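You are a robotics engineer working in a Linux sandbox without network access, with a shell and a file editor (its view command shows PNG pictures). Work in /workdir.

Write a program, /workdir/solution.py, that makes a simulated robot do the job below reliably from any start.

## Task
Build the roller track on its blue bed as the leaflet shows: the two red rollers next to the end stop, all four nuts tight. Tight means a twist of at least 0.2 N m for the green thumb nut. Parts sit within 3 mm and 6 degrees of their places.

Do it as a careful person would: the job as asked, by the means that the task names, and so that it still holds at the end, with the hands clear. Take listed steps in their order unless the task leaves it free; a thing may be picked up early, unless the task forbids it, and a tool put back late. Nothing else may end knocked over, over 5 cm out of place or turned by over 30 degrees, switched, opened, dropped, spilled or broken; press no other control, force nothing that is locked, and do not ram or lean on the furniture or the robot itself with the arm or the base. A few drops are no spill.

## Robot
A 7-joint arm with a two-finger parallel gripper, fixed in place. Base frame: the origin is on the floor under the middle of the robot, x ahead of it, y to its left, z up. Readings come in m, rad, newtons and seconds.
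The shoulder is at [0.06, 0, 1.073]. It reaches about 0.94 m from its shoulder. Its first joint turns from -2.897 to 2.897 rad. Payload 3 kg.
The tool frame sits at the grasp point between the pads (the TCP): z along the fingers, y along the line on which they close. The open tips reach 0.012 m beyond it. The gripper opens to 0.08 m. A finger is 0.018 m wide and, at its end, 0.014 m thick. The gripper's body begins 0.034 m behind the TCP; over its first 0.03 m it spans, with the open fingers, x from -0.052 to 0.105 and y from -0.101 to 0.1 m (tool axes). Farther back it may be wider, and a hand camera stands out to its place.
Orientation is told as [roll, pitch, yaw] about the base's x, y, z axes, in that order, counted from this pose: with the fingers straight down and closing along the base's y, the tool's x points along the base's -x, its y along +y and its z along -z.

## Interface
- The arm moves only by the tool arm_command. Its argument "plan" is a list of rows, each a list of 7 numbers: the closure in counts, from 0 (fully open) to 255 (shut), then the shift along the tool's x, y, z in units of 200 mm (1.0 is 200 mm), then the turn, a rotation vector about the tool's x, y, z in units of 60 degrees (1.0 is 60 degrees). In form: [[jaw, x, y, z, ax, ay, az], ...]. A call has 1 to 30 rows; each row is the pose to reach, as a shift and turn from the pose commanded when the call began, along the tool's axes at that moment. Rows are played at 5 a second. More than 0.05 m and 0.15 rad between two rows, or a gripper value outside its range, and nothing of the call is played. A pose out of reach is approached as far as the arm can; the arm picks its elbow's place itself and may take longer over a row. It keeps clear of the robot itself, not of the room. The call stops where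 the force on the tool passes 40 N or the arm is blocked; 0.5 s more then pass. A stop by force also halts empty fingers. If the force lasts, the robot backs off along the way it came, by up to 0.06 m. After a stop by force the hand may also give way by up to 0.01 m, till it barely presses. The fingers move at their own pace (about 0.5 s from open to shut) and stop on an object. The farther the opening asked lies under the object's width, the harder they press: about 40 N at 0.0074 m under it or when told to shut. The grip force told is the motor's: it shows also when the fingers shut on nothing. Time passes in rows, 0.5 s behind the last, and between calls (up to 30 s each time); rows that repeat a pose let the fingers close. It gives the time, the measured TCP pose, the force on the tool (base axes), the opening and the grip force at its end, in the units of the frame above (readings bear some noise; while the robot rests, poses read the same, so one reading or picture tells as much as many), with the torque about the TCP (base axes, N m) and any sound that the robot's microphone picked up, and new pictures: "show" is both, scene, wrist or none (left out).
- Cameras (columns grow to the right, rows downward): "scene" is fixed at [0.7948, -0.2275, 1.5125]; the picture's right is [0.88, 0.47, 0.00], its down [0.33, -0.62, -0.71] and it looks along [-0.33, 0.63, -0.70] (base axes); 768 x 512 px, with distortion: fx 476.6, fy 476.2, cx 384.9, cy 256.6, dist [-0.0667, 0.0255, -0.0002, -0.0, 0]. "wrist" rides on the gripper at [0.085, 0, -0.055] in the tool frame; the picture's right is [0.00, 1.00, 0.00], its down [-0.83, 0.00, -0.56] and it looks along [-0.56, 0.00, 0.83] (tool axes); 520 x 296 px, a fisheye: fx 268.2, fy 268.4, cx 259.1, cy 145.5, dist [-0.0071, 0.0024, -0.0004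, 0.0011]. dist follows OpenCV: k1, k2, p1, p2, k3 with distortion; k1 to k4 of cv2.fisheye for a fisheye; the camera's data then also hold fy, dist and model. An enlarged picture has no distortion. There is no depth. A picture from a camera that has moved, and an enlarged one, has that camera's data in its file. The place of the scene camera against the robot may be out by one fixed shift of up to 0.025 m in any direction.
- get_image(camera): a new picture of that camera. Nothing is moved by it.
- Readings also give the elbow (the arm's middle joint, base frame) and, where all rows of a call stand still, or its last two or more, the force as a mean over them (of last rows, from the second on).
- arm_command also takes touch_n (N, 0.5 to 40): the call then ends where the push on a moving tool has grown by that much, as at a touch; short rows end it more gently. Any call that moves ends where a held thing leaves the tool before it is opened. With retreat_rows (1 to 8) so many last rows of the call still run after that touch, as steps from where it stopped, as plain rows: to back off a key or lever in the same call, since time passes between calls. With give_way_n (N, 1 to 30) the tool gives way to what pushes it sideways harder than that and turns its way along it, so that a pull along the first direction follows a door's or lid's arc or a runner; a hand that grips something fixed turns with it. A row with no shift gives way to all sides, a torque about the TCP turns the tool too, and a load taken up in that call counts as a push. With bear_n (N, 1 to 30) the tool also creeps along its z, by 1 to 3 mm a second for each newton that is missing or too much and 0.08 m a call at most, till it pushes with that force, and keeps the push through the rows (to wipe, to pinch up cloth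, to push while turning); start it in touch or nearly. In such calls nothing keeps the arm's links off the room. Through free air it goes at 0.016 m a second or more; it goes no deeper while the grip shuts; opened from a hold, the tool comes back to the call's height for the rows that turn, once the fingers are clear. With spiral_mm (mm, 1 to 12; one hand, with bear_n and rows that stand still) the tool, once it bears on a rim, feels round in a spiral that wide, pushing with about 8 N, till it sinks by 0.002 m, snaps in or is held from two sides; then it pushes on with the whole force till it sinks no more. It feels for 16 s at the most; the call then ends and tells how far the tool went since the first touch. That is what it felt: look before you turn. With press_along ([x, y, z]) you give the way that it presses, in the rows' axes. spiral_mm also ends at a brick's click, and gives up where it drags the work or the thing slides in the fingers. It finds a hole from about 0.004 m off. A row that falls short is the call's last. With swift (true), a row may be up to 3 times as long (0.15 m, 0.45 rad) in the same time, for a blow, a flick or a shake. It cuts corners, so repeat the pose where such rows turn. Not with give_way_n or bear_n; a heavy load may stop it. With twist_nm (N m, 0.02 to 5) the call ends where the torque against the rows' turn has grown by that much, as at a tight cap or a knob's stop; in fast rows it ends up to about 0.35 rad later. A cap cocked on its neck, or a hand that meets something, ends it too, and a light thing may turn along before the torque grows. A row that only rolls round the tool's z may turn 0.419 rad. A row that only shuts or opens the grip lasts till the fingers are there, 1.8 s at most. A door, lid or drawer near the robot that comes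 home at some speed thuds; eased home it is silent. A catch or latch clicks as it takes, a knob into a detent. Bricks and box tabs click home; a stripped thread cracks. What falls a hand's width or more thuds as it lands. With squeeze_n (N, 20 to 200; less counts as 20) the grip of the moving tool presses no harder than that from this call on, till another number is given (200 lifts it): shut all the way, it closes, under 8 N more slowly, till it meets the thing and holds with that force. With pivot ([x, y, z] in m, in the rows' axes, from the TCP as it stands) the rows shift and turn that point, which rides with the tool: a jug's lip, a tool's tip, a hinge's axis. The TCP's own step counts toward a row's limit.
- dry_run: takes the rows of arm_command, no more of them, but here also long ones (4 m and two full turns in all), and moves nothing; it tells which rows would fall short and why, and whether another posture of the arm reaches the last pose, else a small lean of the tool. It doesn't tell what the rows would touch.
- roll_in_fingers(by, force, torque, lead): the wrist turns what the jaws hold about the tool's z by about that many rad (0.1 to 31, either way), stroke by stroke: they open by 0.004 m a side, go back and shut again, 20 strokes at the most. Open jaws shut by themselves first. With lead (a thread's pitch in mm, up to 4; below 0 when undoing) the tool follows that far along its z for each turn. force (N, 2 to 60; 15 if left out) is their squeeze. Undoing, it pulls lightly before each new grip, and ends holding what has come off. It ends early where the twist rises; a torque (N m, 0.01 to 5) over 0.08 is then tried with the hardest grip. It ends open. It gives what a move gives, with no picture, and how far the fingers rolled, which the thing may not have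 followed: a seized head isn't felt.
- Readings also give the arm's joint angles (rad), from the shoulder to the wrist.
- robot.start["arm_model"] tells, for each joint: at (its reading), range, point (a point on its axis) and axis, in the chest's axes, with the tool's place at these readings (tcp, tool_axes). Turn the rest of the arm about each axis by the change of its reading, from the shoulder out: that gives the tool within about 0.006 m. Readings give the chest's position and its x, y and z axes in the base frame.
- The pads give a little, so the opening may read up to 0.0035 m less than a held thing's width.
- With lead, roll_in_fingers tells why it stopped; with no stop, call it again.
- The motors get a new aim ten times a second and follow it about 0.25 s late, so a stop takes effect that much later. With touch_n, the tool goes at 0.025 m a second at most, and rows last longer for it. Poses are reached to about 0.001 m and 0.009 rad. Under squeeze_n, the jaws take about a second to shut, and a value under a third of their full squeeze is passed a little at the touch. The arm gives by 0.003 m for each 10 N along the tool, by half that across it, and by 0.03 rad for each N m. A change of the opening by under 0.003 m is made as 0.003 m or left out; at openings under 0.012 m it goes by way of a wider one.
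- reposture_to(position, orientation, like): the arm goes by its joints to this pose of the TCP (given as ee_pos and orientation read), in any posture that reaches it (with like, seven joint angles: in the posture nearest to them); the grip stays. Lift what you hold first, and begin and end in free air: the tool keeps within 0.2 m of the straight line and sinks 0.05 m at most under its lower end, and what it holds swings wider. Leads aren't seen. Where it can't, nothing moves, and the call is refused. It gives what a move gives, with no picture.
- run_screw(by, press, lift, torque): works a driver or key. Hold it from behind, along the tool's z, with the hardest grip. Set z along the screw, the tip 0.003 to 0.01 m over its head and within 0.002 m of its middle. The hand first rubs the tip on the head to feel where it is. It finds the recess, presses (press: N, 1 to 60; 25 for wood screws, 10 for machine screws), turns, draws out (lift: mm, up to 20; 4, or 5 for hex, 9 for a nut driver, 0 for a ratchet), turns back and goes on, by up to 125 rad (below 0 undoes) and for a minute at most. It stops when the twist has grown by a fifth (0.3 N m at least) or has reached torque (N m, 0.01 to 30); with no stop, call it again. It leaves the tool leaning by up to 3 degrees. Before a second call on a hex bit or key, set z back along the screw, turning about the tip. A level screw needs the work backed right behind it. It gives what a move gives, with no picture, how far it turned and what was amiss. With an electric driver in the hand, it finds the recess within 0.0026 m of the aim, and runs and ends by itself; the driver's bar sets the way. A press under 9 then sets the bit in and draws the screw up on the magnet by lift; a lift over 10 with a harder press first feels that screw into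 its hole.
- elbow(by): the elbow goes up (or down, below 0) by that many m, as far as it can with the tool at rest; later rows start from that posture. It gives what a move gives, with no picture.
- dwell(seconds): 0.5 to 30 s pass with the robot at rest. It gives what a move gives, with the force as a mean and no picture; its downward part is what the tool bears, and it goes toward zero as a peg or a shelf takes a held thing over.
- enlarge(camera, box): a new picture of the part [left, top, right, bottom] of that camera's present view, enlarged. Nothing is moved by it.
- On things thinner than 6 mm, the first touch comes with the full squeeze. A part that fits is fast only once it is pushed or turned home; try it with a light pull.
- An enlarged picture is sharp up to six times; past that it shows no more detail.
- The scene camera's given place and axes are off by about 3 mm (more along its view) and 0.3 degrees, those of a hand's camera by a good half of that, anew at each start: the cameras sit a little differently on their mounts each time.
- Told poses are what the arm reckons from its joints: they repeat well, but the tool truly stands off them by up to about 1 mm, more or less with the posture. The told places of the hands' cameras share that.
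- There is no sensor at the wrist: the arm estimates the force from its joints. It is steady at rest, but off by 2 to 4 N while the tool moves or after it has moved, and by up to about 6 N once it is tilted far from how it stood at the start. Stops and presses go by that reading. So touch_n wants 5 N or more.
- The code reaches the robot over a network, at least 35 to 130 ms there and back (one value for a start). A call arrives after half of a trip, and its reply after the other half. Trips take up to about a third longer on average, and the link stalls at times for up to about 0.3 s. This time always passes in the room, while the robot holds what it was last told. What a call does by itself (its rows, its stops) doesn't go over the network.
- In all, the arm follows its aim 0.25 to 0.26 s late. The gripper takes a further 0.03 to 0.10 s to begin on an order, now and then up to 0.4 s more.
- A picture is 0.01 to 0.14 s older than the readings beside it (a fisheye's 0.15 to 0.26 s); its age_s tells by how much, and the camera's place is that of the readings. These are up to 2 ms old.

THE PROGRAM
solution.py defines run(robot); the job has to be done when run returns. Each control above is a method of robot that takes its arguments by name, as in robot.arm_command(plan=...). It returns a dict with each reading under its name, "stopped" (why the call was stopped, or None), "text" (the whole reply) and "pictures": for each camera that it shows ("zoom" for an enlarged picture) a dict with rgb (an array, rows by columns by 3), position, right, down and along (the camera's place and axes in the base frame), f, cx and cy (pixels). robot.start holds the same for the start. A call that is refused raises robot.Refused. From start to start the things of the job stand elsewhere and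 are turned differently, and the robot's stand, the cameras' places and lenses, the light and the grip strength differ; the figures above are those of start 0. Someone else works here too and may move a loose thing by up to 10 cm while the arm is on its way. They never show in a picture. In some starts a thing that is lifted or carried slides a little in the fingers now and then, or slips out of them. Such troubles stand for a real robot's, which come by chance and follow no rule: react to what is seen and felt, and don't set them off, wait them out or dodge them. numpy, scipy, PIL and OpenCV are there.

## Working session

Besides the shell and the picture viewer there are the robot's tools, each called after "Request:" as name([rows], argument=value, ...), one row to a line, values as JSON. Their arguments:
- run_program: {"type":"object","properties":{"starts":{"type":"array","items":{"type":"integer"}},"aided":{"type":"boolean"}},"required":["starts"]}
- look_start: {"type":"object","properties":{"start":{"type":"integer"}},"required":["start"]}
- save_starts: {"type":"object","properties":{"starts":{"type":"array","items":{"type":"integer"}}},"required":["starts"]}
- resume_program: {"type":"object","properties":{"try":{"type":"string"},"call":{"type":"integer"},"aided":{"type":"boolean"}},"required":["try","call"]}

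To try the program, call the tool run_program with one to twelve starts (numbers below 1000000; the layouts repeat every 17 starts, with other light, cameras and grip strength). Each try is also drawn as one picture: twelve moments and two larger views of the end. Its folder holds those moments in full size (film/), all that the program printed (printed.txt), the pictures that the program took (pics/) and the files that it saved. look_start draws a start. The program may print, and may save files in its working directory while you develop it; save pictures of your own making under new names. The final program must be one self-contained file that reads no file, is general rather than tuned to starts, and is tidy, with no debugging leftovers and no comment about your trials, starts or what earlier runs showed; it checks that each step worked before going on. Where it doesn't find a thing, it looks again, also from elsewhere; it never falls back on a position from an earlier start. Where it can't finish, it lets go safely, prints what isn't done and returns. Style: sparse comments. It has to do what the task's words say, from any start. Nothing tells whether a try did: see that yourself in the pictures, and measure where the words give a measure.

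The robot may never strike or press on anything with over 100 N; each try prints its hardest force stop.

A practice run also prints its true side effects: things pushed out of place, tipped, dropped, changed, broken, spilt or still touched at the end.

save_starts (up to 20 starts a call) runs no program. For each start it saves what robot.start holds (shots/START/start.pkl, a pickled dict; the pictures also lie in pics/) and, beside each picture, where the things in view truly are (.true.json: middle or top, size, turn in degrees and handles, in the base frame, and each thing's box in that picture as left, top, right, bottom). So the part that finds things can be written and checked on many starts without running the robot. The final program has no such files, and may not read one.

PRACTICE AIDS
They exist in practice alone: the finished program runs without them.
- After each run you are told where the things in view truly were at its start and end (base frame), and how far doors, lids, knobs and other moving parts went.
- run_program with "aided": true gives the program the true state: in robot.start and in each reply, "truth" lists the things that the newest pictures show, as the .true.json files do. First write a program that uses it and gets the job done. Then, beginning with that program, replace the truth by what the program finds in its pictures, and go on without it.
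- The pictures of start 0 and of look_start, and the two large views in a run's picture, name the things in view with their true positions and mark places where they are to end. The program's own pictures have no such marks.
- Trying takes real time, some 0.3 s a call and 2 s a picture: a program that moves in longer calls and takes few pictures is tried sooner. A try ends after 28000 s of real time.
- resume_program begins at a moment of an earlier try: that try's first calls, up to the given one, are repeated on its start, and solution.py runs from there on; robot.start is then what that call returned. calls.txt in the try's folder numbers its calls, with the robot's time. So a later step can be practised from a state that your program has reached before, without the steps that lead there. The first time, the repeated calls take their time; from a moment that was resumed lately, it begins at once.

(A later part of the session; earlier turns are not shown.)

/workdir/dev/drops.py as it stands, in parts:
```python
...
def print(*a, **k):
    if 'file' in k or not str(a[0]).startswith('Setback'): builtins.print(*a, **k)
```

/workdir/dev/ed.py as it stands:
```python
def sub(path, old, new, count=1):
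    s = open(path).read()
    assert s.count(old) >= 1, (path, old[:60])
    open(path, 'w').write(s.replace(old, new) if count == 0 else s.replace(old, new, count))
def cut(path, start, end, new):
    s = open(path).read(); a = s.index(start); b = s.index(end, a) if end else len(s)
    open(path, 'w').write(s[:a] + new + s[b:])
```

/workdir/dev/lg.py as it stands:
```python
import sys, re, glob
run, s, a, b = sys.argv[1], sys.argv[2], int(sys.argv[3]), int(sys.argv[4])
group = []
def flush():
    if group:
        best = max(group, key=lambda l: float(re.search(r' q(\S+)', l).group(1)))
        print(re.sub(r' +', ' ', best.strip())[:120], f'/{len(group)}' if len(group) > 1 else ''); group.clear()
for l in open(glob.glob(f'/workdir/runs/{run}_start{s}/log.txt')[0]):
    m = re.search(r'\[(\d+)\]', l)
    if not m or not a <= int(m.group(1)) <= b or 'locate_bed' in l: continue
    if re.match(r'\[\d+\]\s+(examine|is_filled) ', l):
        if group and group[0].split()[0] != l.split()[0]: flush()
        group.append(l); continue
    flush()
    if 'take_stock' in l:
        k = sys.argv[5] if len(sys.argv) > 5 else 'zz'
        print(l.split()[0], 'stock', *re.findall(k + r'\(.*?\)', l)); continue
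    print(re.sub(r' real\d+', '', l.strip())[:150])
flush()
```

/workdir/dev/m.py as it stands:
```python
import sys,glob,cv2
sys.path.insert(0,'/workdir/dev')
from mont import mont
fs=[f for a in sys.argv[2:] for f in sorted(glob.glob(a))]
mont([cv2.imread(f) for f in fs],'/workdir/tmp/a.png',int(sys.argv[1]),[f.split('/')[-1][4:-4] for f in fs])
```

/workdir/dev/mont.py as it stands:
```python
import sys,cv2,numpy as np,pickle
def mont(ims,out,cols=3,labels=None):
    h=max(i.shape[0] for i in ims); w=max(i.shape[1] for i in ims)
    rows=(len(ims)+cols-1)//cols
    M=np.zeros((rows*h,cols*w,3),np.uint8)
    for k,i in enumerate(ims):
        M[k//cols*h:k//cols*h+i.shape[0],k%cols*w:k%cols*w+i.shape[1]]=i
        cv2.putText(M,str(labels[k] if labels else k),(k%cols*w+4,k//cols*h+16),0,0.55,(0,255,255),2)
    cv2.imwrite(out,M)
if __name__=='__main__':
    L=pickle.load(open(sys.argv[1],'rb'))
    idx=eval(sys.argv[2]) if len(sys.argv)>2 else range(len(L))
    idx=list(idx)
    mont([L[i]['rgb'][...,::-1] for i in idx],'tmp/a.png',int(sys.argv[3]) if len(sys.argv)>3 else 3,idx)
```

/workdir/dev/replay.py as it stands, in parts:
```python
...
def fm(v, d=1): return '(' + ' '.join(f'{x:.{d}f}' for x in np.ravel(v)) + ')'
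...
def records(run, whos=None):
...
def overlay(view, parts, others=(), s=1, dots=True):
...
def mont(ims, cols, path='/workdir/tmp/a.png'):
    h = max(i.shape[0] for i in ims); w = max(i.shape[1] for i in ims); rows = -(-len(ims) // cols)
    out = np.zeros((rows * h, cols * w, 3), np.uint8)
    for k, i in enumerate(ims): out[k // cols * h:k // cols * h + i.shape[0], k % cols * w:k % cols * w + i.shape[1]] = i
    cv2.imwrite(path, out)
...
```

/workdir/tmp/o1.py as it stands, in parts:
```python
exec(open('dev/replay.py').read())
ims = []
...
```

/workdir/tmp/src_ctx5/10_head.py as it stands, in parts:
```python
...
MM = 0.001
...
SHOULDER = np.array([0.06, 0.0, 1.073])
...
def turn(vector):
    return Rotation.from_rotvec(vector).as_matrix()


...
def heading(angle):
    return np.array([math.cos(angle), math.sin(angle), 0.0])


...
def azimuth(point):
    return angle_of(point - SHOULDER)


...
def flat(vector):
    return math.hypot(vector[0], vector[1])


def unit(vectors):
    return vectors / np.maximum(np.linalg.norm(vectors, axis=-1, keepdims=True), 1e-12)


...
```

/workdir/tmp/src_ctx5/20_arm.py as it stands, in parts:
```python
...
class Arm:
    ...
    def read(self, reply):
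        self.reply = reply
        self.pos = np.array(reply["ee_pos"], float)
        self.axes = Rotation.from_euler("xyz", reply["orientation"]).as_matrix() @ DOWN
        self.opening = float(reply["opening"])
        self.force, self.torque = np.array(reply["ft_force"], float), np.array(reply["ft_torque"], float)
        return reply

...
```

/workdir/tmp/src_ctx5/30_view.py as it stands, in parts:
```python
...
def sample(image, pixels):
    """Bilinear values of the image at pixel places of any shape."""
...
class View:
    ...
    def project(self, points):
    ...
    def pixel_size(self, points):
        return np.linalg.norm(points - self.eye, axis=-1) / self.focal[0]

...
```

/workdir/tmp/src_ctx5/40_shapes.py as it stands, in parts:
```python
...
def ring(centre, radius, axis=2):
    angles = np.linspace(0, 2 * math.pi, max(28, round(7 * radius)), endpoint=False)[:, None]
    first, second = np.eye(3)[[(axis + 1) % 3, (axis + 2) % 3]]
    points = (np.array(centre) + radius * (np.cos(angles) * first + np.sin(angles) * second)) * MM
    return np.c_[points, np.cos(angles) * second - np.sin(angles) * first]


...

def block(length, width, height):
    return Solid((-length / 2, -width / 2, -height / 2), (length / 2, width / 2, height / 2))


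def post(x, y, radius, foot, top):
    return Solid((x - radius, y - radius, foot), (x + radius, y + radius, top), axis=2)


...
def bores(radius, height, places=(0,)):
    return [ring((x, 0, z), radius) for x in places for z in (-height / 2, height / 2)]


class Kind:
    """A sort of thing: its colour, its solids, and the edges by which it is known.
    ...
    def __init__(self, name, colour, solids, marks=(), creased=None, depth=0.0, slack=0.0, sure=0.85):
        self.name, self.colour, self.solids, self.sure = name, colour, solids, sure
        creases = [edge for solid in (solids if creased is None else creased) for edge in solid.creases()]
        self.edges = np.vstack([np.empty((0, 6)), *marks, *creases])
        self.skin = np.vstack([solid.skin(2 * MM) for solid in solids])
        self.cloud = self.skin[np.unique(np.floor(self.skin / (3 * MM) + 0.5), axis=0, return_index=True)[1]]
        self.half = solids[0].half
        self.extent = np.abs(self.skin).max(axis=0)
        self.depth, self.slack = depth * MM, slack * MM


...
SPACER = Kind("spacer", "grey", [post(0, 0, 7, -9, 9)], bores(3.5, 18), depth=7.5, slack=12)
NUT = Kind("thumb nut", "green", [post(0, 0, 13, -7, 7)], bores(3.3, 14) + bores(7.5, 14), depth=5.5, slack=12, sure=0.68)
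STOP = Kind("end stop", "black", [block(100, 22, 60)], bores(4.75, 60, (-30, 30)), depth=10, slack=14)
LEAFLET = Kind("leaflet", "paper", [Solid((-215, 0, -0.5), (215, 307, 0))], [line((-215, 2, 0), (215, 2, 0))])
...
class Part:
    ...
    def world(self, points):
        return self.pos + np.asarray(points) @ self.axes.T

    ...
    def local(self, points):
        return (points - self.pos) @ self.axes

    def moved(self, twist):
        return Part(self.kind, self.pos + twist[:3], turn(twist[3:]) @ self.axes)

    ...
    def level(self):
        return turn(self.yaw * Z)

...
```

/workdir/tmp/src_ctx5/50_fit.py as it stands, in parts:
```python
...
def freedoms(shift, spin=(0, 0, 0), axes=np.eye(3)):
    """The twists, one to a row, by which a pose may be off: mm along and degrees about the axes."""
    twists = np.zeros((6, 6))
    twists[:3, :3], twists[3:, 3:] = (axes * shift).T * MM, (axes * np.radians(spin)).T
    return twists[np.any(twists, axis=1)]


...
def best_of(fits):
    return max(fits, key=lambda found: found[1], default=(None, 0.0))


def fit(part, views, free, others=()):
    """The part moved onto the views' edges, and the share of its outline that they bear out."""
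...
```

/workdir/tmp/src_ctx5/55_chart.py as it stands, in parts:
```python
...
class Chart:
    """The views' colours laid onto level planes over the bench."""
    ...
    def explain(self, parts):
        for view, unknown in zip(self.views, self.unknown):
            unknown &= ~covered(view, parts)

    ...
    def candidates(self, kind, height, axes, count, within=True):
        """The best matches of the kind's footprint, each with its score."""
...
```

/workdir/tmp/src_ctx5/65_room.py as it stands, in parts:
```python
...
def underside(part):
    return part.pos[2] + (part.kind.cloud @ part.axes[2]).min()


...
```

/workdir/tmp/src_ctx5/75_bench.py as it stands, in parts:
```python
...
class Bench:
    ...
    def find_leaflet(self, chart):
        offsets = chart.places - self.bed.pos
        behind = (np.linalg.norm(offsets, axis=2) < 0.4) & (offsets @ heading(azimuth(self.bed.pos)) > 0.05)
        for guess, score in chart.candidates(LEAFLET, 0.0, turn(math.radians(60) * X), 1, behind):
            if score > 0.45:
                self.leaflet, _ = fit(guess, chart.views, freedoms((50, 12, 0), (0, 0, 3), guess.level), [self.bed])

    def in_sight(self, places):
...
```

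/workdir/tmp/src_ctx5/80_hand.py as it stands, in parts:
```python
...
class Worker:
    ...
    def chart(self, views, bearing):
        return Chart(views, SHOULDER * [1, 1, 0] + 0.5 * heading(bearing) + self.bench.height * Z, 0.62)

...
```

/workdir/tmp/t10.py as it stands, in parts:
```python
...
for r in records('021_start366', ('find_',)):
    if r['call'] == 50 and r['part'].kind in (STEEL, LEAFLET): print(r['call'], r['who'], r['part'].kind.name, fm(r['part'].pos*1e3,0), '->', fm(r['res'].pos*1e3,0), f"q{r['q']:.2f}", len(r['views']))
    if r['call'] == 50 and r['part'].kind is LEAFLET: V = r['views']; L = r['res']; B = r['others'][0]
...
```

```bash
cd /workdir && ls runs/024_start418/fit_1007* runs/024_start419/fit_04[01]* | xargs -n1 basename | tr '\n' ' '; python3 dev/lg.py 024 418 733 832 gu | cut -c1-120 | tail -22;  python3 dev/lg.py 024 419 394 500 ke | cut -c1-120 | head -24; python3 dev/m.py 3 'runs/024_start418/fit_1007_is_fill_thu[02].jpg' 'runs/024_start418/fit_1007_is_fill_thu1.jpg' 'runs/024_start419/fit_0412*' 'runs/024_start419/fit_0398*0.jpg' 'runs/024_start419/fit_0398*1.jpg'
```

```text
fit_1007_is_fill_thu0.jpg fit_1007_is_fill_thu1.jpg fit_1007_is_fill_thu2.jpg fit_1007_is_fill_thu3.jpg fit_1007_locate__bed0.jpg fit_1007_locate__bed1.jpg fit_1007_locate__bed2.jpg fit_1007_locate__bed3.jpg fit_0400_inspect_kee0.jpg fit_0404_inspect_kee0.jpg fit_0408_inspect_kee0.jpg fit_0412_inspect_kee0.jpg [733] TROUBLE the part slipped out of the fingers
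[752] stock gu(288 349 755) gu(581 327 757)
[752] fill guide rail (0 68 68)
[760] is_filled guide z60 q0.27 d(-0.4 0.1 -8.0) r(0.6 1.2 -0.2) (474.8 498.1 799.5) /4
[764] examine guide z15 q0.98 d(0.1 -0.0 -1.2) r(0.0 -0.1 0.2) E(-0.1 -0.2 -1.2) /4
[771]   inspect_grip guide  z108 q0.92 d(-0.0 -0.1 -0.0) r(-0.0 -0.0 -0.0) E(0.7 0.4 -1.0)
[771] grip lean0 yaw1.3 held(0.7 -0.1 2.8) op13.5 grip27
[777]   inspect_grip guide  z109 q0.90 d(0.0 -0.1 -0.1) r(0.0 -0.0 -0.0) E(-0.1 0.2 -0.9)
[780] lower True off(-0.3 0.8 -0.6) F(-0.7 -0.3 4.2)
[791] is_filled guide z67 q0.96 d(-0.1 0.5 -0.1) r(-0.4 -0.1 0.1) E(-0.8 -0.2 -0.8) 
[791] fill guide rail (0 -68 68)
[795] examine guide ! z7 q0.40 d(-1.0 0.2 2.2) r(-0.0 0.0 -0.2) E(5.4 -26.9 8.1) /4
[799] examine guide z33 q0.86 d(-7.5 5.5 -1.9) r(-7.4 0.1 3.4) E(-0.7 -0.4 -0.6) /7
[807]   inspect_grip guide  z134 q0.97 d(0.0 -0.1 0.0) r(-0.0 -0.1 -0.0) E(-0.7 -0.8 -1.0)
[807] grip lean13 yaw2.4 held(-0.4 -0.1 3.3) op13.5 grip27
[813]   inspect_grip guide  z109 q0.97 d(-0.0 -0.1 0.1) r(0.0 -0.0 -0.0) E(-0.2 0.0 -0.6)
[817]   inspect_grip guide  z79 q0.97 d(-0.0 -0.1 0.2) r(-0.0 -0.1 0.0) E(-0.2 -0.5 -1.0)
! [818] row 3: it sank and bears again, or is held from two sides the tool went since the first touch: [0.0002, -0.0013,
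[819] lower True off(0.7 0.1 -0.2) F(-1.8 -1.0 1.0)
[830] is_filled guide z67 q0.91 d(-0.0 -0.5 0.1) r(-0.0 -0.1 0.4) E(-0.6 0.4 -0.7) 
[830] fill thumb nut (-142 -68 81)
[832] examine thumb z7 q0.75 d(-0.0 -0.2 0.0) r(0.0 0.0 0.0) (535.9 176.8 747.0) 
[394]   inspect_grip keeper z106 q1.00 d(-0.0 -0.0 0.0) r(0.0 -0.1 -0.0) E(-0.3 0.3 -1.8)
[394] grip lean0 yaw-1.4 held(-0.3 0.0 5.3) op13.6 grip21
[400]   inspect_grip keeper z107 q0.99 d(-0.0 -0.0 0.0) r(0.0 0.0 -0.0) E(-0.3 -0.0 -1.0)
[404]   inspect_grip keeper z65 q0.88 d(0.0 0.1 2.8) r(0.0 -0.8 0.0) E(-0.0 -0.3 1.1)
! [405] row 3: it sank and bears again, or is held from two sides the tool went since the first touch: [0.0, 0.0, -0.000
[408]   inspect_grip keeper z65 q0.92 d(0.0 -0.1 0.5) r(-0.0 -0.6 -0.0) E(-0.0 -0.4 1.5)
! [409] row 3: it sank and bears again, or is held from two sides the tool went since the first touch: [-0.0003, -0.0002
[412]   inspect_grip keeper z60 q0.95 d(-0.0 -0.1 -0.6) r(-0.0 -0.4 -0.0) E(0.4 0.1 0.6)
[412] lower False off(0.4 0.3 19.0) F(0.0 -0.7 1.0)
[414] TROUBLE the hand was stopped on its way up
[442] stock ke(457 304 752)
[442] fill keeper bar (0 -68 41)
[450] is_filled keeper z35 q0.43 d(-0.5 0.6 -5.6) r(2.8 0.7 -0.2) (490.0 465.7 774.7) /6
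[454] examine keeper z12 q0.93 d(-0.0 -0.1 -0.9) r(0.0 -0.5 0.0) E(0.6 -0.5 -1.4) /4
[461]   inspect_grip keeper z106 q1.00 d(0.0 -0.1 0.2) r(0.0 0.2 0.0) E(-0.2 0.2 -1.1)
[461] grip lean0 yaw1.7 held(0.6 -0.1 5.2) op13.6 grip21
[467]   inspect_grip keeper z106 q1.00 d(-0.0 -0.2 0.3) r(-0.0 -0.1 0.0) E(0.0 0.0 -1.2)
[470] lower True off(0.4 -0.7 6.7) F(-0.1 -1.3 -0.3)
[483] is_filled keeper z41 q0.91 d(-0.6 -1.2 0.3) r(-0.5 -0.0 0.0) E(-1.4 -0.4 -0.1) 
[483] fill spacer (-142 -68 53)
[485] examine spacer z9 q1.00 d(-0.6 -0.6 0.0) r(0.0 0.0 0.0) E(-0.5 0.2 -0.5) 
[492]   inspect_grip spacer z109 q0.95 d(-0.0 -0.1 0.1) r(0.0 -0.1 0.0) E(-0.6 0.8 -0.2)
[492] grip lean0 yaw-0.1 held(-0.3 -0.1 4.1) op13.3 grip21
[498]   inspect_grip spacer z109 q0.97 d(0.0 -0.0 -0.0) r(0.0 0.0 0.0) E(-0.6 0.9 -0.2)
```

View /workdir/tmp/a.png

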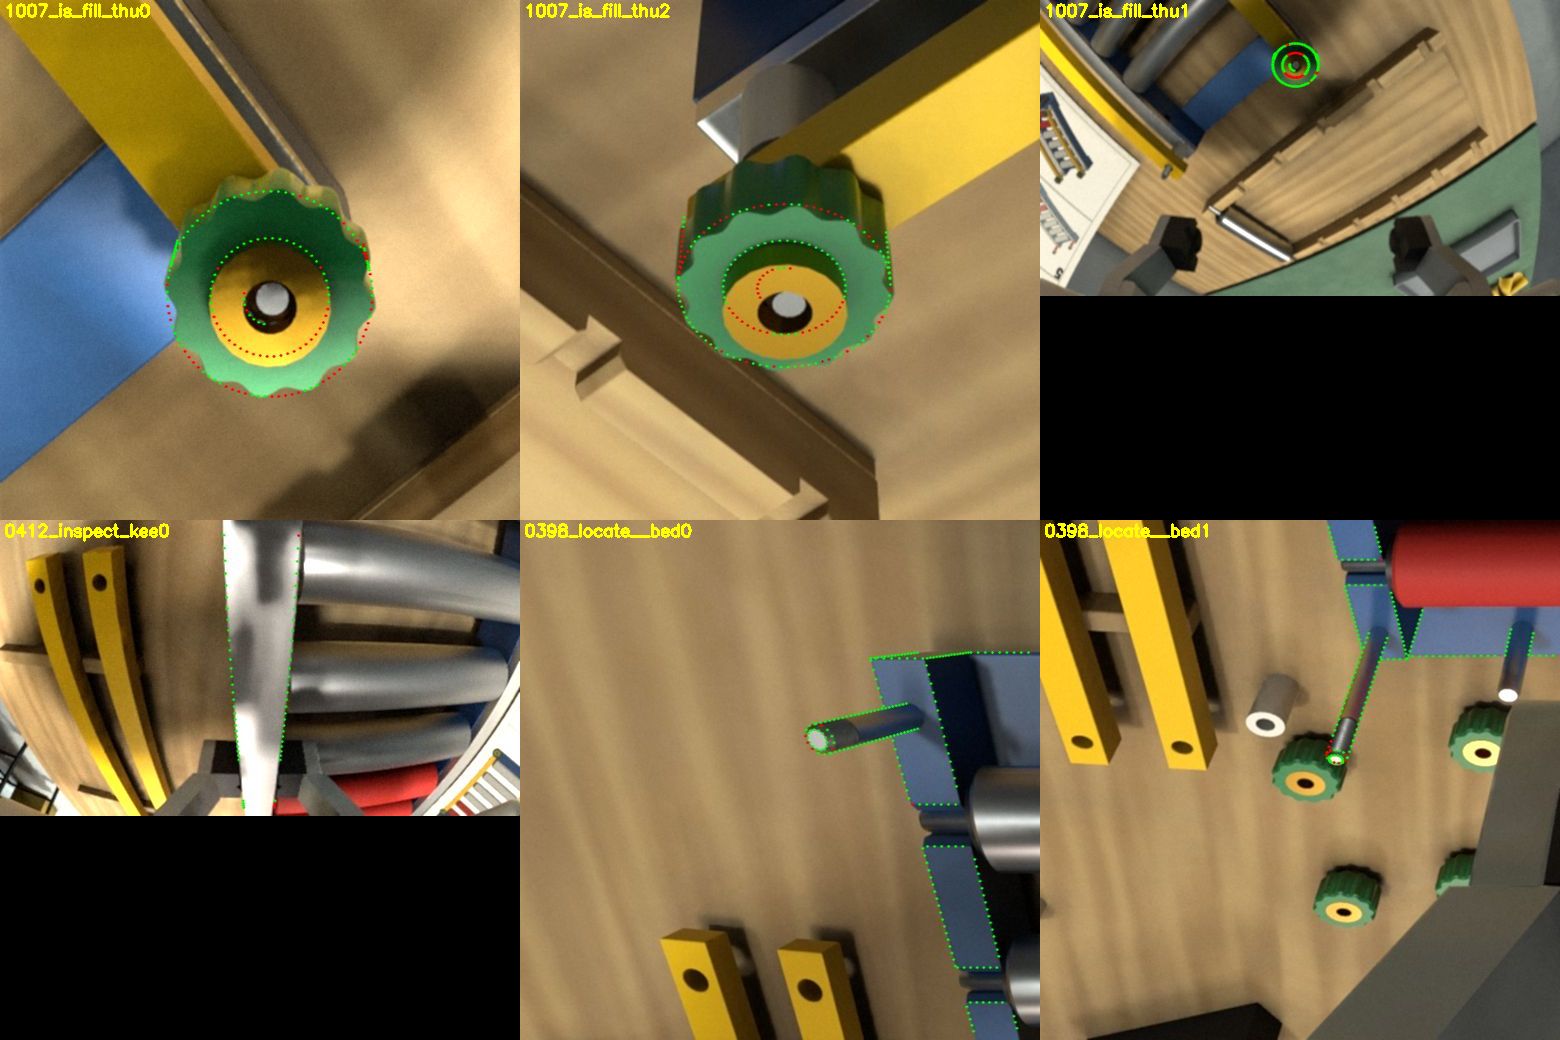

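```bash
cd /workdir && cat > tmp/n1.py <<'E'
exec(open('dev/replay.py').read())
RECESS = 6 * MM
def vote(nut, views):
    total, n = 0.0, 0
    for view in views:
        eye = nut.local(view.eye); side = np.sign(eye[2])
        face = ring((0, 0, side * 7), 6)[:, :3]
        floor = face + (face - eye) * RECESS / abs(eye[2])
        pts = nut.world(face[np.hypot(*floor.T[:2]) > 8 * MM])
        if not len(pts) or view.pixel_size(nut.pos) > .3 * MM: continue
        rgb = sample(view.rgb.astype(np.float32), view.project(pts)) + 4
        rg = np.log(rgb[:, 0] / rgb[:, 1]); out.append(f'{int(side):+d} n{len(pts)} a{math.degrees(math.acos(abs(unit(eye)[2]))):.0f} rg{np.median(rg):.2f}')
ims = []
for run in sys.argv[1:]:
    last = {}
    for r in records(run, ('examine',)):
        if r['part'].kind is NUT and (r['call'] not in last or r['q'] > last[r['call']]['q']): last[r['call']] = r
    seen = []
    for c, r in last.items():
        out = []; vote(r['res'], r['views'])
        if r['q'] > .5 and not any(flat(p - r['res'].pos) < 3 * MM for p in seen):
            seen.append(r['res'].pos); print(run[-3:], c, f"q{r['q']:.2f}", 'up' if r['res'].upright else 'LY', *out, end=' | ')
        if run.endswith('408') and 1050 < c < 1260 or (run.endswith('418') and c == 860): ims.append(cv2.putText(cv2.resize(overlay(r['views'][0], [r['res']]), (390, 390)), f"{c} {r['q']:.2f}", (5, 20), 0, .6, (0, 255, 255), 2))
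    print()
mont(ims[:12], 4)
E
python3 tmp/n1.py 024_start408 024_start418 024_start413 023_start391 023_start402; python3 dev/lg.py 024 408 1040 1260 th | grep -v "out of" | cut -c1-110 | head -40; awk '$1>=228 && $1<=236' runs/024_start409/moves.txt | cut -c1-110; grep -m1 take_stock runs/024_start409/log.txt | cut -c1-100
```

```text
408 707 q0.83 up +1 n1 a17 rg0.18 | 408 809 q0.84 up +1 n15 a27 rg0.19 | 408 1029 q0.90 up | 408 1097 q0.89 up +1 n2 a17 rg0.20 | 408 1229 q0.60 LY +1 n42 a73 rg0.08 -1 n42 a88 rg-0.10 | 408 1234 q0.58 LY +1 n42 a73 rg-0.11 -1 n42 a88 rg-0.22 | 
418 832 q0.75 up | 418 860 q0.64 up +1 n2 a17 rg0.27 | 418 1012 q0.50 LY +1 n42 a74 rg0.18 -1 n42 a88 rg-0.04 | 418 1039 q0.77 up | 418 1136 q0.76 up +1 n2 a17 rg0.27 | 418 1231 q0.53 LY -1 n42 a70 rg-0.14 -1 n42 a88 rg-0.02 | 418 1252 q0.76 up | 418 1365 q0.74 up | 418 1474 q0.72 up | 
413 55 q0.78 up +1 n15 a26 rg0.29 | 413 582 q0.84 up | 413 620 q0.71 up | 413 1110 q0.75 up | 
391 518 q0.80 up +1 n1 a17 rg0.20 | 391 606 q0.81 up +1 n15 a26 rg0.22 | 391 882 q0.82 up | 391 978 q0.83 up | 
402 412 q0.80 LY -1 n42 a88 rg-0.66 | 402 526 q0.83 up | 402 631 q0.83 up | 402 732 q0.83 up | 402 833 q0.86 up | 
[1040] DROP thumb nut d238 from(238 58 7) at(142 -68 187) ->
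[1059] stock th(734 341 746) th(363 979 783)
[1059] fill thumb nut (142 -68 81)
[1065] is_filled thumb z74 q0.46 d(2.2 -0.5 -6.4) r(0.0 0.0 0.0) (544.1 391.4 813.6) /3
[1067] examine thumb z6 q0.24 d(12.9 -5.4 0.2) r(0.0 0.0 0.0) (357.2 992.0 746.0) 
[1070] examine thumb ! z54 q0.29 d(-1.9 -14.4 -19.1) r(3.2 -1.2 -0.0) (387.1 977.4 793.8) /16
[1070] TROUBLE the thumb nut is not where it was seen
[1089] stock th(733 341 746) th(323 994 752)
[1089] fill thumb nut (142 -68 81)
[1095] is_filled thumb z81 q0.50 d(-0.1 -2.2 -3.9) r(0.0 0.0 0.0) (541.2 392.1 820.8) /3
[1097] examine thumb z6 q0.89 d(1.8 -0.2 0.1) r(0.0 0.0 0.0) (735.2 340.9 745.9) 
[1105]   inspect_grip thumb  z106 q0.78 d(0.0 0.1 0.6) r(0.0 0.6 0.0) (735.9 340.8 846.0)
[1105] grip lean0 yaw-0.7 held(-0.3 0.1 5.7) op25.2 grip41
[1110]   inspect_grip thumb  z106 q0.84 d(0.0 0.1 -0.1) r(0.0 0.4 0.0) E(-0.1 -0.1 -0.9)
[1113] lower True off(0.7 0.2 7.3) F(-1.1 0.9 -1.5)
[1114] tighten thumb nut (142 -68 81)
[1200] is_filled thumb z80 q0.84 d(0.3 -0.1 1.2) r(0.0 0.0 0.0) (542.8 393.3 820.2) 
[1200] fill thumb nut (142 68 81)
[1202] examine thumb z6 q0.26 d(-8.1 -8.2 -0.0) r(0.0 0.0 0.0) (334.7 992.9 745.9) 
[1205] examine thumb ! z11 q0.33 d(0.5 5.5 -6.2) r(-14.3 -3.5 0.5) (322.8 985.9 751.3) /16
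[1205] TROUBLE the thumb nut is not where it was seen
[1224] stock th(1 630 750)
[1224] fill thumb nut (142 68 81)
[1226] examine thumb z6 q0.20 d(15.8 14.7 -0.0) r(0.0 0.0 0.0) (1.4 651.2 745.9) 
[1229] examine thumb ! z33 q0.60 d(-0.9 -16.0 5.3) r(0.5 0.4 0.0) (16.0 622.2 772.8) /16
[1229] turn_up thumb nut (16 622 773)
[1231] examine thumb z6 q0.08 d(10.4 -12.0 -0.0) r(0.0 0.0 0.0) (31.8 621.1 745.9) 
[1234] examine thumb ! z51 q0.58 d(1.0 10.9 1.2) r(-0.8 1.1 -0.0) (9.2 630.7 790.9) /16
[1240] TROUBLE the fingers could not take the thumb nut
[1260] stock th(337 985 746)
[1260] fill thumb nut (142 68 81)
228 t518 arm_17  p(480.1 502.8 872.5) o(0.0 0.0 8.9) F(-1.1 -0.1 -0.1) T(0.07 -0.06 0.11) op79.9/0  
232 t544 arm_23  p(209.2 661.6 877.9) o(30.6 8.5 141.2) F(-1.3 -0.8 -1.3) T(-0.11 -0.21 0.15) op79.9/0  
235 t555 arm_3  p(209.2 661.6 877.8) o(30.6 8.5 141.2) F(-1.3 -0.9 -1.3) T(-0.10 -0.21 0.16) op37.4/0  
236 t556 arm_3  p(209.2 661.6 877.8) o(30.6 8.5 141.2) F(-1.3 -0.8 -1.4) T(-0.12 -0.21 0.15) op79.7/0  
[21] take_stock bed(466.6 554.4 740.7) yaw-42.5 leaf(-407 -54 -1) th(625 387 747) th(676 306 747) th
```

View /workdir/tmp/a.png

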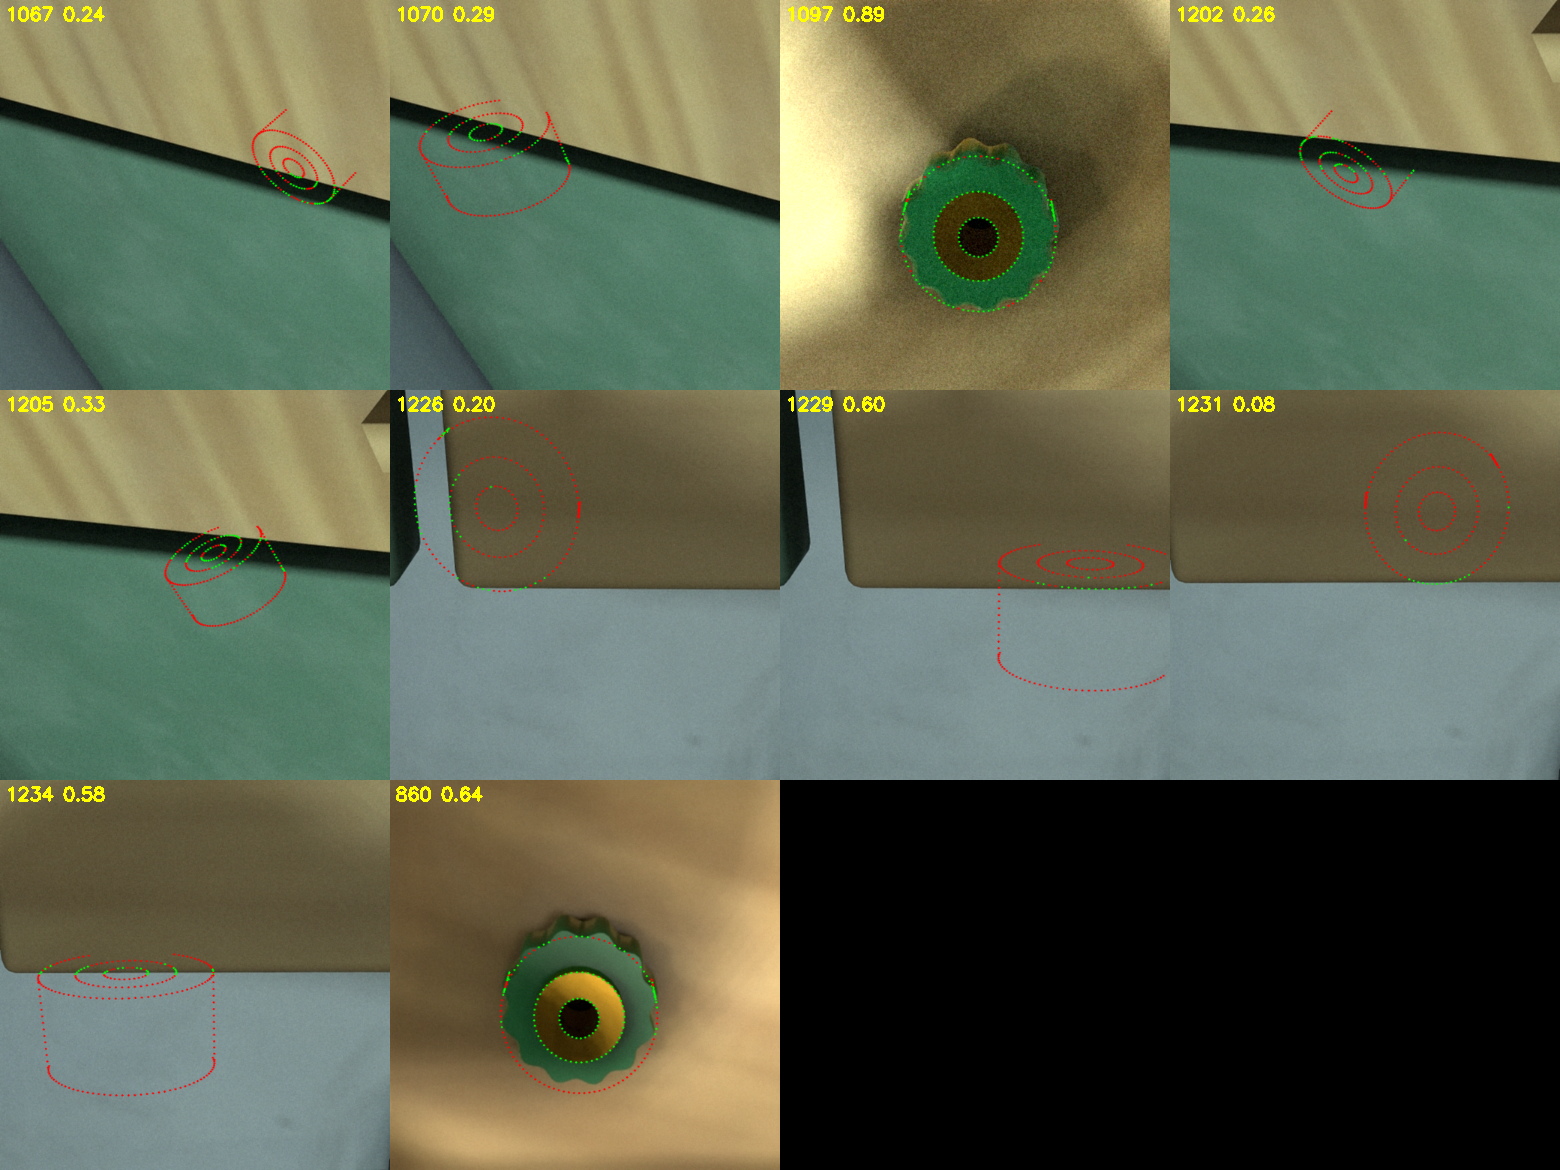

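```bash
cd /workdir
cat > tmp/l1.py <<'E'
exec(open('dev/replay.py').read())
ims = []
for run in sys.argv[1:]:
    R = []
    for r in records(run, ('find_bed', 'find_leaflet')):
        R.append(r)
        if r['who'] == 'find_leaflet': break
    bed = max([r for r in R if r['who'] == 'find_bed'], key=lambda r: r['q'])['res']; V = R[-1]['views']
    ch = Chart(V, SHOULDER * [1, 1, 0] + 0.5 * heading(azimuth(bed.pos)) + .74 * Z, 0.62); ch.explain([bed])
    offsets = ch.places - bed.pos
    behind = (np.linalg.norm(offsets, axis=2) < 0.4) & (offsets @ heading(azimuth(bed.pos)) > 0.05)
    out = []
    for g, s in ch.candidates(LEAFLET, 0.0, turn(math.radians(60) * X), 3, behind):
        p, q = fit(g, V, freedoms((50, 12, 0), (0, 0, 3), g.level), [bed])
        way = g.level[:, 1] @ unit((g.pos - bed.pos) * [1, 1, 0])
        out.append(f'{fm(bed.local(p.pos)[:2] * 1e3, 0)} s{s:.2f} q{q:.2f} w{way:.2f} z{g.level[:, 1] @ heading(azimuth(bed.pos)):.2f}')
    print(run[-3:], *out, sep=' | ', flush=True)
E
(python3 tmp/l1.py 024_start409 024_start408 024_start412 024_start414 024_start411 023_start404 > tmp/l1a.txt & python3 tmp/l1.py 023_start392 024_start410 024_start413 024_start416 024_start419 023_start407 > tmp/l1b.txt; wait); cat tmp/l1a.txt tmp/l1b.txt; grep -h -m1 -o "leaf([^)]*)" runs/02[034]_*/log.txt runs/019*/log.txt | tr '\n' ' '
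```

```text
409 | (-398 150) s0.70 q0.47 w1.00 z0.16 | (-40 156) s0.69 q0.78 w0.94 z0.98 | (234 372) s0.41 q0.40 w-0.37 z0.33
408 | (17 156) s0.67 q0.77 w0.99 z0.99 | (-248 336) s0.41 q0.23 w-0.46 z-0.06 | (231 401) s0.40 q0.37 w-0.56 z0.22
412 | (16 162) s0.77 q0.94 w0.89 z1.00 | (-232 217) s0.41 q0.37 w-0.42 z0.02 | (-421 -27) s0.35 q0.43 w0.99 z0.08
414 | (17 130) s0.84 q0.71 w0.99 z1.00 | (-195 277) s0.46 q0.30 w-0.62 z-0.03 | (267 264) s0.38 q0.40 w-0.44 z0.30
411 | (44 161) s0.71 q0.64 w0.98 z0.98 | (-189 244) s0.39 q0.34 w-0.43 z-0.14 | (252 398) s0.35 q0.39 w-0.63 z0.18
404 | (11 -142) s0.70 q0.69 w0.99 z0.99 | (210 -226) s0.43 q0.24 w-0.52 z-0.03 | (-276 -317) s0.39 q0.40 w-0.35 z0.47
392 | (-39 153) s0.66 q0.73 w0.95 z0.98 | (-397 105) s0.59 q0.38 w1.00 z0.15 | (233 361) s0.43 q0.39 w-0.38 z0.33
410 | (51 163) s0.67 q0.70 w0.96 z0.98 | (-200 268) s0.36 q0.34 w-0.39 z0.25 | (-380 170) s0.27 q0.62 w0.33 z1.00
413 | (-3 196) s0.78 q0.66 w1.00 z1.00 | (-230 224) s0.44 q0.43 w-0.54 z0.01 | (-369 63) s0.31 q0.35 w0.06 z0.99
416 | (111 192) s0.76 q0.80 w0.77 z0.98 | (-146 367) s0.36 q0.39 w-0.14 z0.31 | (-312 109) s0.23 q0.52 w0.36 z0.98
419 | (54 161) s0.70 q0.80 w0.97 z1.00 | (-159 207) s0.41 q0.36 w-0.47 z0.04 | (-358 138) s0.29 q0.31 w-0.10 z-0.99
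407 | (142 148) s0.82 q0.61 w0.67 z0.99 | (-138 333) s0.40 q0.37 w-0.05 z0.18 | (-369 64) s0.30 q0.33 w-0.02 z0.95
leaf(143 126 2) leaf(88 175 2) leaf(53 161 0) leaf(36 111 -0) leaf(11 -142 -0) leaf(106 178 -0) leaf(27 143 -1) leaf(147 146 0) leaf(12 161 -1) leaf(-39 153 3) leaf(40 161 -1) leaf(15 163 -0) leaf(0 192 1) leaf(17 128 -0) leaf(111 191 0) leaf(80 173 0) leaf(53 162 1) leaf(47 111 -1) leaf(11 -142 -2) leaf(142 148 -4) leaf(17 156 4) leaf(-407 -54 -1) leaf(51 163 1) leaf(44 161 0) leaf(16 162 2) leaf(-3 195 -2) leaf(17 130 -0) leaf(-15 145 -2) leaf(111 192 -1) leaf(143 126 1) leaf(82 174 -0) leaf(54 161 1) leaf(16 159 0) leaf(-37 156 1) leaf(52 165 -1) leaf(42 160 -0) leaf(17 161 2) leaf(-3 191 1) leaf(17 123 6) leaf(-16 145 -1) leaf(112 190 2) 
```

```bash
cd /workdir && cat > tmp/e1.py <<'E'
exec(open('dev/ed.py').read())
sub('src/40_shapes.py', '''def block(length, width, height):''', '''class Cup(Solid):
    """An upright cylinder with a round hollow in its underside."""

    def __init__(self, radius, height, hollow):
        super().__init__((-radius, -radius, -height / 2), (radius, radius, height / 2), axis=2)
        self.hollow = hollow * MM

    def hides(self, eye, points, grow):
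        with np.errstate(all="ignore"):
            mouth = eye + (points - eye) * (self.low[2] - eye[2]) / (points[:, 2:] - eye[2])
        inside = (eye[2] < self.low[2]) & (points[:, 2] < 2 * MM) & (np.hypot(*mouth.T[:2]) < self.hollow)
        return super().hides(eye, points, grow) & ~inside


def block(length, width, height):''')
sub('src/40_shapes.py', '''NUT = Kind("thumb nut", "green", [post(0, 0, 13, -7, 7)], bores(3.3, 14) + bores(7.5, 14), depth=5.5, slack=12, sure=0.68)''',
'''NUT = Kind("thumb nut", "green", [Cup(13, 14, 7.5)],
           bores(7.5, 14) + [ring((0, 0, 7), 3.3), ring((0, 0, -1), 3.3), ring((0, 0, -1), 7.5)], depth=5.5, slack=12, sure=0.68)''')
sub('src/75_bench.py', '''        for guess, score in chart.candidates(LEAFLET, 0.0, turn(math.radians(60) * X), 1, behind):
            if score > 0.45:
                self.leaflet, _ = fit(guess, chart.views, freedoms((50, 12, 0), (0, 0, 3), guess.level), [self.bed])
''', '''        guesses = chart.candidates(LEAFLET, 0.0, turn(math.radians(60) * X), 3, behind)
        self.leaflet, _ = best_of(fit(guess, chart.views, freedoms((50, 12, 0), (0, 0, 3), guess.level), [self.bed])
                                  for guess, score in guesses if score > 0.5)
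''')
E
python3 tmp/e1.py; cat > tmp/n2.py <<'E'
exec(open('dev/replay.py').read())
R = [r for r in records('024_start418', ('examine', 'is_filled')) if r['part'].kind is NUT]
a = [r for r in R if r['call'] == 860][0]; b = [r for r in R if r['call'] == 1007][0]
for z in (-3, -2, -1, 0, 1):
    K = Kind("thumb nut", "green", [Cup(13, 14, 7.5)], bores(7.5, 14) + [ring((0, 0, 7), 3.3), ring((0, 0, z), 3.3), ring((0, 0, z), 7.5)])
    out = []
    for r, free in ((a, freedoms((3, 3, .6))), (b, freedoms((2, 2, 4)))):
        p, q = fit(Part(K, r['part'].pos, turn(math.pi * X)), r['views'], free, r['others']); out.append(f'{fm(p.pos * 1e3)} q{q:.2f}')
    print(z, *out)
for run in ('024_start418', '023_start391', '023_start402', '023_start397'):
    out = []
    for r in records(run, ('examine',)):
        if r['part'].kind is NUT and r['res'].upright and r['q'] > .6:
            p = r['res']; u = fit(p, r['views'], freedoms((3, 3, .6)), r['others'])[1]; d = fit(p.moved(np.r_[0, 0, 0, math.pi * X]), r['views'], freedoms((3, 3, .6)), r['others'])[1]
            out.append(f"{r['call']}: {u:.2f}/{d:.2f}")
    print(run, *out)
E
python3 tmp/n2.py
```

```text
-3 (509.0 189.8 747.0) q0.52 (278.8 504.3 817.5) q0.68
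-2 (509.0 189.8 747.0) q0.52 (278.8 504.3 817.4) q0.69
-1 (508.6 188.9 746.9) q0.49 (278.8 504.3 817.5) q0.68
0 (507.9 187.9 746.9) q0.52 (278.8 504.3 817.4) q0.68
1 (508.6 188.9 746.9) q0.50 (278.8 504.2 817.4) q0.70
024_start418 832: 0.75/0.62 860: 0.64/0.51 1039: 0.77/0.62 1136: 0.76/0.62 1252: 0.76/0.59 1365: 0.76/0.60 1474: 0.72/0.55
023_start391 518: 0.80/0.66 606: 0.80/0.75 882: 0.84/0.77 978: 0.83/0.74
023_start402 412: 0.79/0.73 526: 0.83/0.71 631: 0.82/0.77 732: 0.82/0.79 833: 0.86/0.81
023_start397
```

```bash
cd /workdir && cat > tmp/e1.py <<'E'
exec(open('dev/ed.py').read())
cut('src/40_shapes.py', 'class Cup(Solid):', 'def block(length', '')
s = open('src/40_shapes.py').read(); i = s.index('NUT = Kind('); j = s.index('STOP = Kind(')
open('src/40_shapes.py', 'w').write(s[:i] + '''NUT = Kind("thumb nut", "green", [post(0, 0, 13, -3, 7), post(0, 0, 7.5, -7, -3)], bores(3.3, 14) + [ring((0, 0, 7), 7.5)],
           depth=5.5, slack=12, sure=0.68)
''' + s[j:])
sub('src/40_shapes.py', 'self.half = solids[0].half', 'self.half = np.maximum(-solids[0].low, solids[0].high)')
E
python3 tmp/e1.py; grep -n "def block" src/40_shapes.py; sed -i 's/^for z in.*/for z in (-4, -3, -2, -1):/; s/^    K = Kind.*/    K = Kind("n", "green", [post(0, 0, 13, z, 7), post(0, 0, 7.5, -7, z)], bores(3.3, 14) + [ring((0, 0, 7), 7.5)])/' tmp/n2.py; python3 tmp/n2.py; cat dev/ed.py
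```

```text
67:def block(length, width, height):
-4 (509.0 189.8 747.0) q0.78 (278.8 504.1 821.5) q0.83
-3 (509.0 189.8 747.0) q0.81 (278.8 504.2 821.7) q0.88
-2 (509.1 189.8 747.0) q0.80 (278.8 504.2 821.9) q0.87
-1 (509.1 189.9 746.9) q0.79 (278.8 504.2 821.8) q0.79
024_start418 832: 0.75/0.82 860: 0.63/0.81 1039: 0.75/0.74 1136: 0.72/0.74 1252: 0.76/0.76 1365: 0.75/0.85 1474: 0.71/0.73
023_start391 518: 0.81/0.81 606: 0.78/0.71 882: 0.82/0.89 978: 0.83/0.81
023_start402 412: 0.80/0.87 526: 0.85/0.87 631: 0.82/0.84 732: 0.85/0.83 833: 0.85/0.86
023_start397
def sub(path, old, new, count=1):
    s = open(path).read()
    assert s.count(old) >= 1, (path, old[:60])
    open(path, 'w').write(s.replace(old, new) if count == 0 else s.replace(old, new, count))
def cut(path, start, end, new):
    s = open(path).read(); a = s.index(start); b = s.index(end, a) if end else len(s)
    open(path, 'w').write(s[:a] + new + s[b:])
```

```bash
cd /workdir && cat > tmp/n3.py <<'E'
exec(open('dev/replay.py').read())
for run in sys.argv[1:]:
    out = []
    for r in records(run, ('is_filled',)):
        if r['part'].kind is NUT and r['q'] > .7:
            p = r['res']; free = freedoms((3, 3, .6)); V = r['views']
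            if run.endswith('418') and r['call'] == 1007: p = Part(NUT, p.pos + 4 * MM * Z, p.axes)
            s = ''
            for W in (V[2:3], V[0:3:2]):
                u = fit(p, W, free, r['others'])[1]; d = fit(p.moved(np.r_[0, 0, 0, math.pi * X]), W, free, r['others'])[1]; s += f' {u:.2f}/{d:.2f}'
            out.append(f"{r['call']}:{s} a{math.degrees(math.acos(unit(V[2].eye - p.pos)[2])):.0f}")
    print(run[-3:], *out[:6], sep=' | ')
E
python3 tmp/n3.py 024_start418 023_start391 023_start402 023_start404 023_start396 024_start408
```

```text
418 | 1007: 0.60/0.81 0.60/0.83 a40 | 1037: 0.64/0.73 0.69/0.54 a39 | 1134: 0.59/0.76 0.61/0.52 a39 | 1362: 0.68/0.55 0.71/0.68 a39 | 1472: 0.68/0.52 0.70/0.63 a40 | 1594: 0.68/0.53 0.76/0.68 a40
391 | 604: 0.71/0.57 0.76/0.70 a39 | 880: 0.65/0.64 0.73/0.75 a39 | 976: 0.68/0.65 0.76/0.76 a39 | 1069: 0.63/0.60 0.75/0.72 a39
402 | 629: 0.72/0.61 0.78/0.73 a39 | 730: 0.75/0.76 0.81/0.84 a39 | 831: 0.79/0.69 0.81/0.79 a39 | 882: 0.78/0.81 0.76/0.83 a30 | 960: 0.67/0.69 0.77/0.81 a39
404 | 629: 0.67/0.51 0.71/0.67 a40 | 740: 0.73/0.56 0.73/0.67 a39 | 839: 0.60/0.53 0.66/0.65 a39 | 964: 0.62/0.51 0.68/0.66 a39
396 | 578: 0.64/0.52 0.71/0.67 a39 | 670: 0.59/0.51 0.68/0.66 a39 | 773: 0.65/0.49 0.70/0.64 a39 | 876: 0.60/0.50 0.65/0.65 a39
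408 | 807: 0.73/0.59 0.77/0.71 a39 | 1027: 0.69/0.65 0.77/0.76 a41 | 1200: 0.73/0.67 0.81/0.76 a39
```

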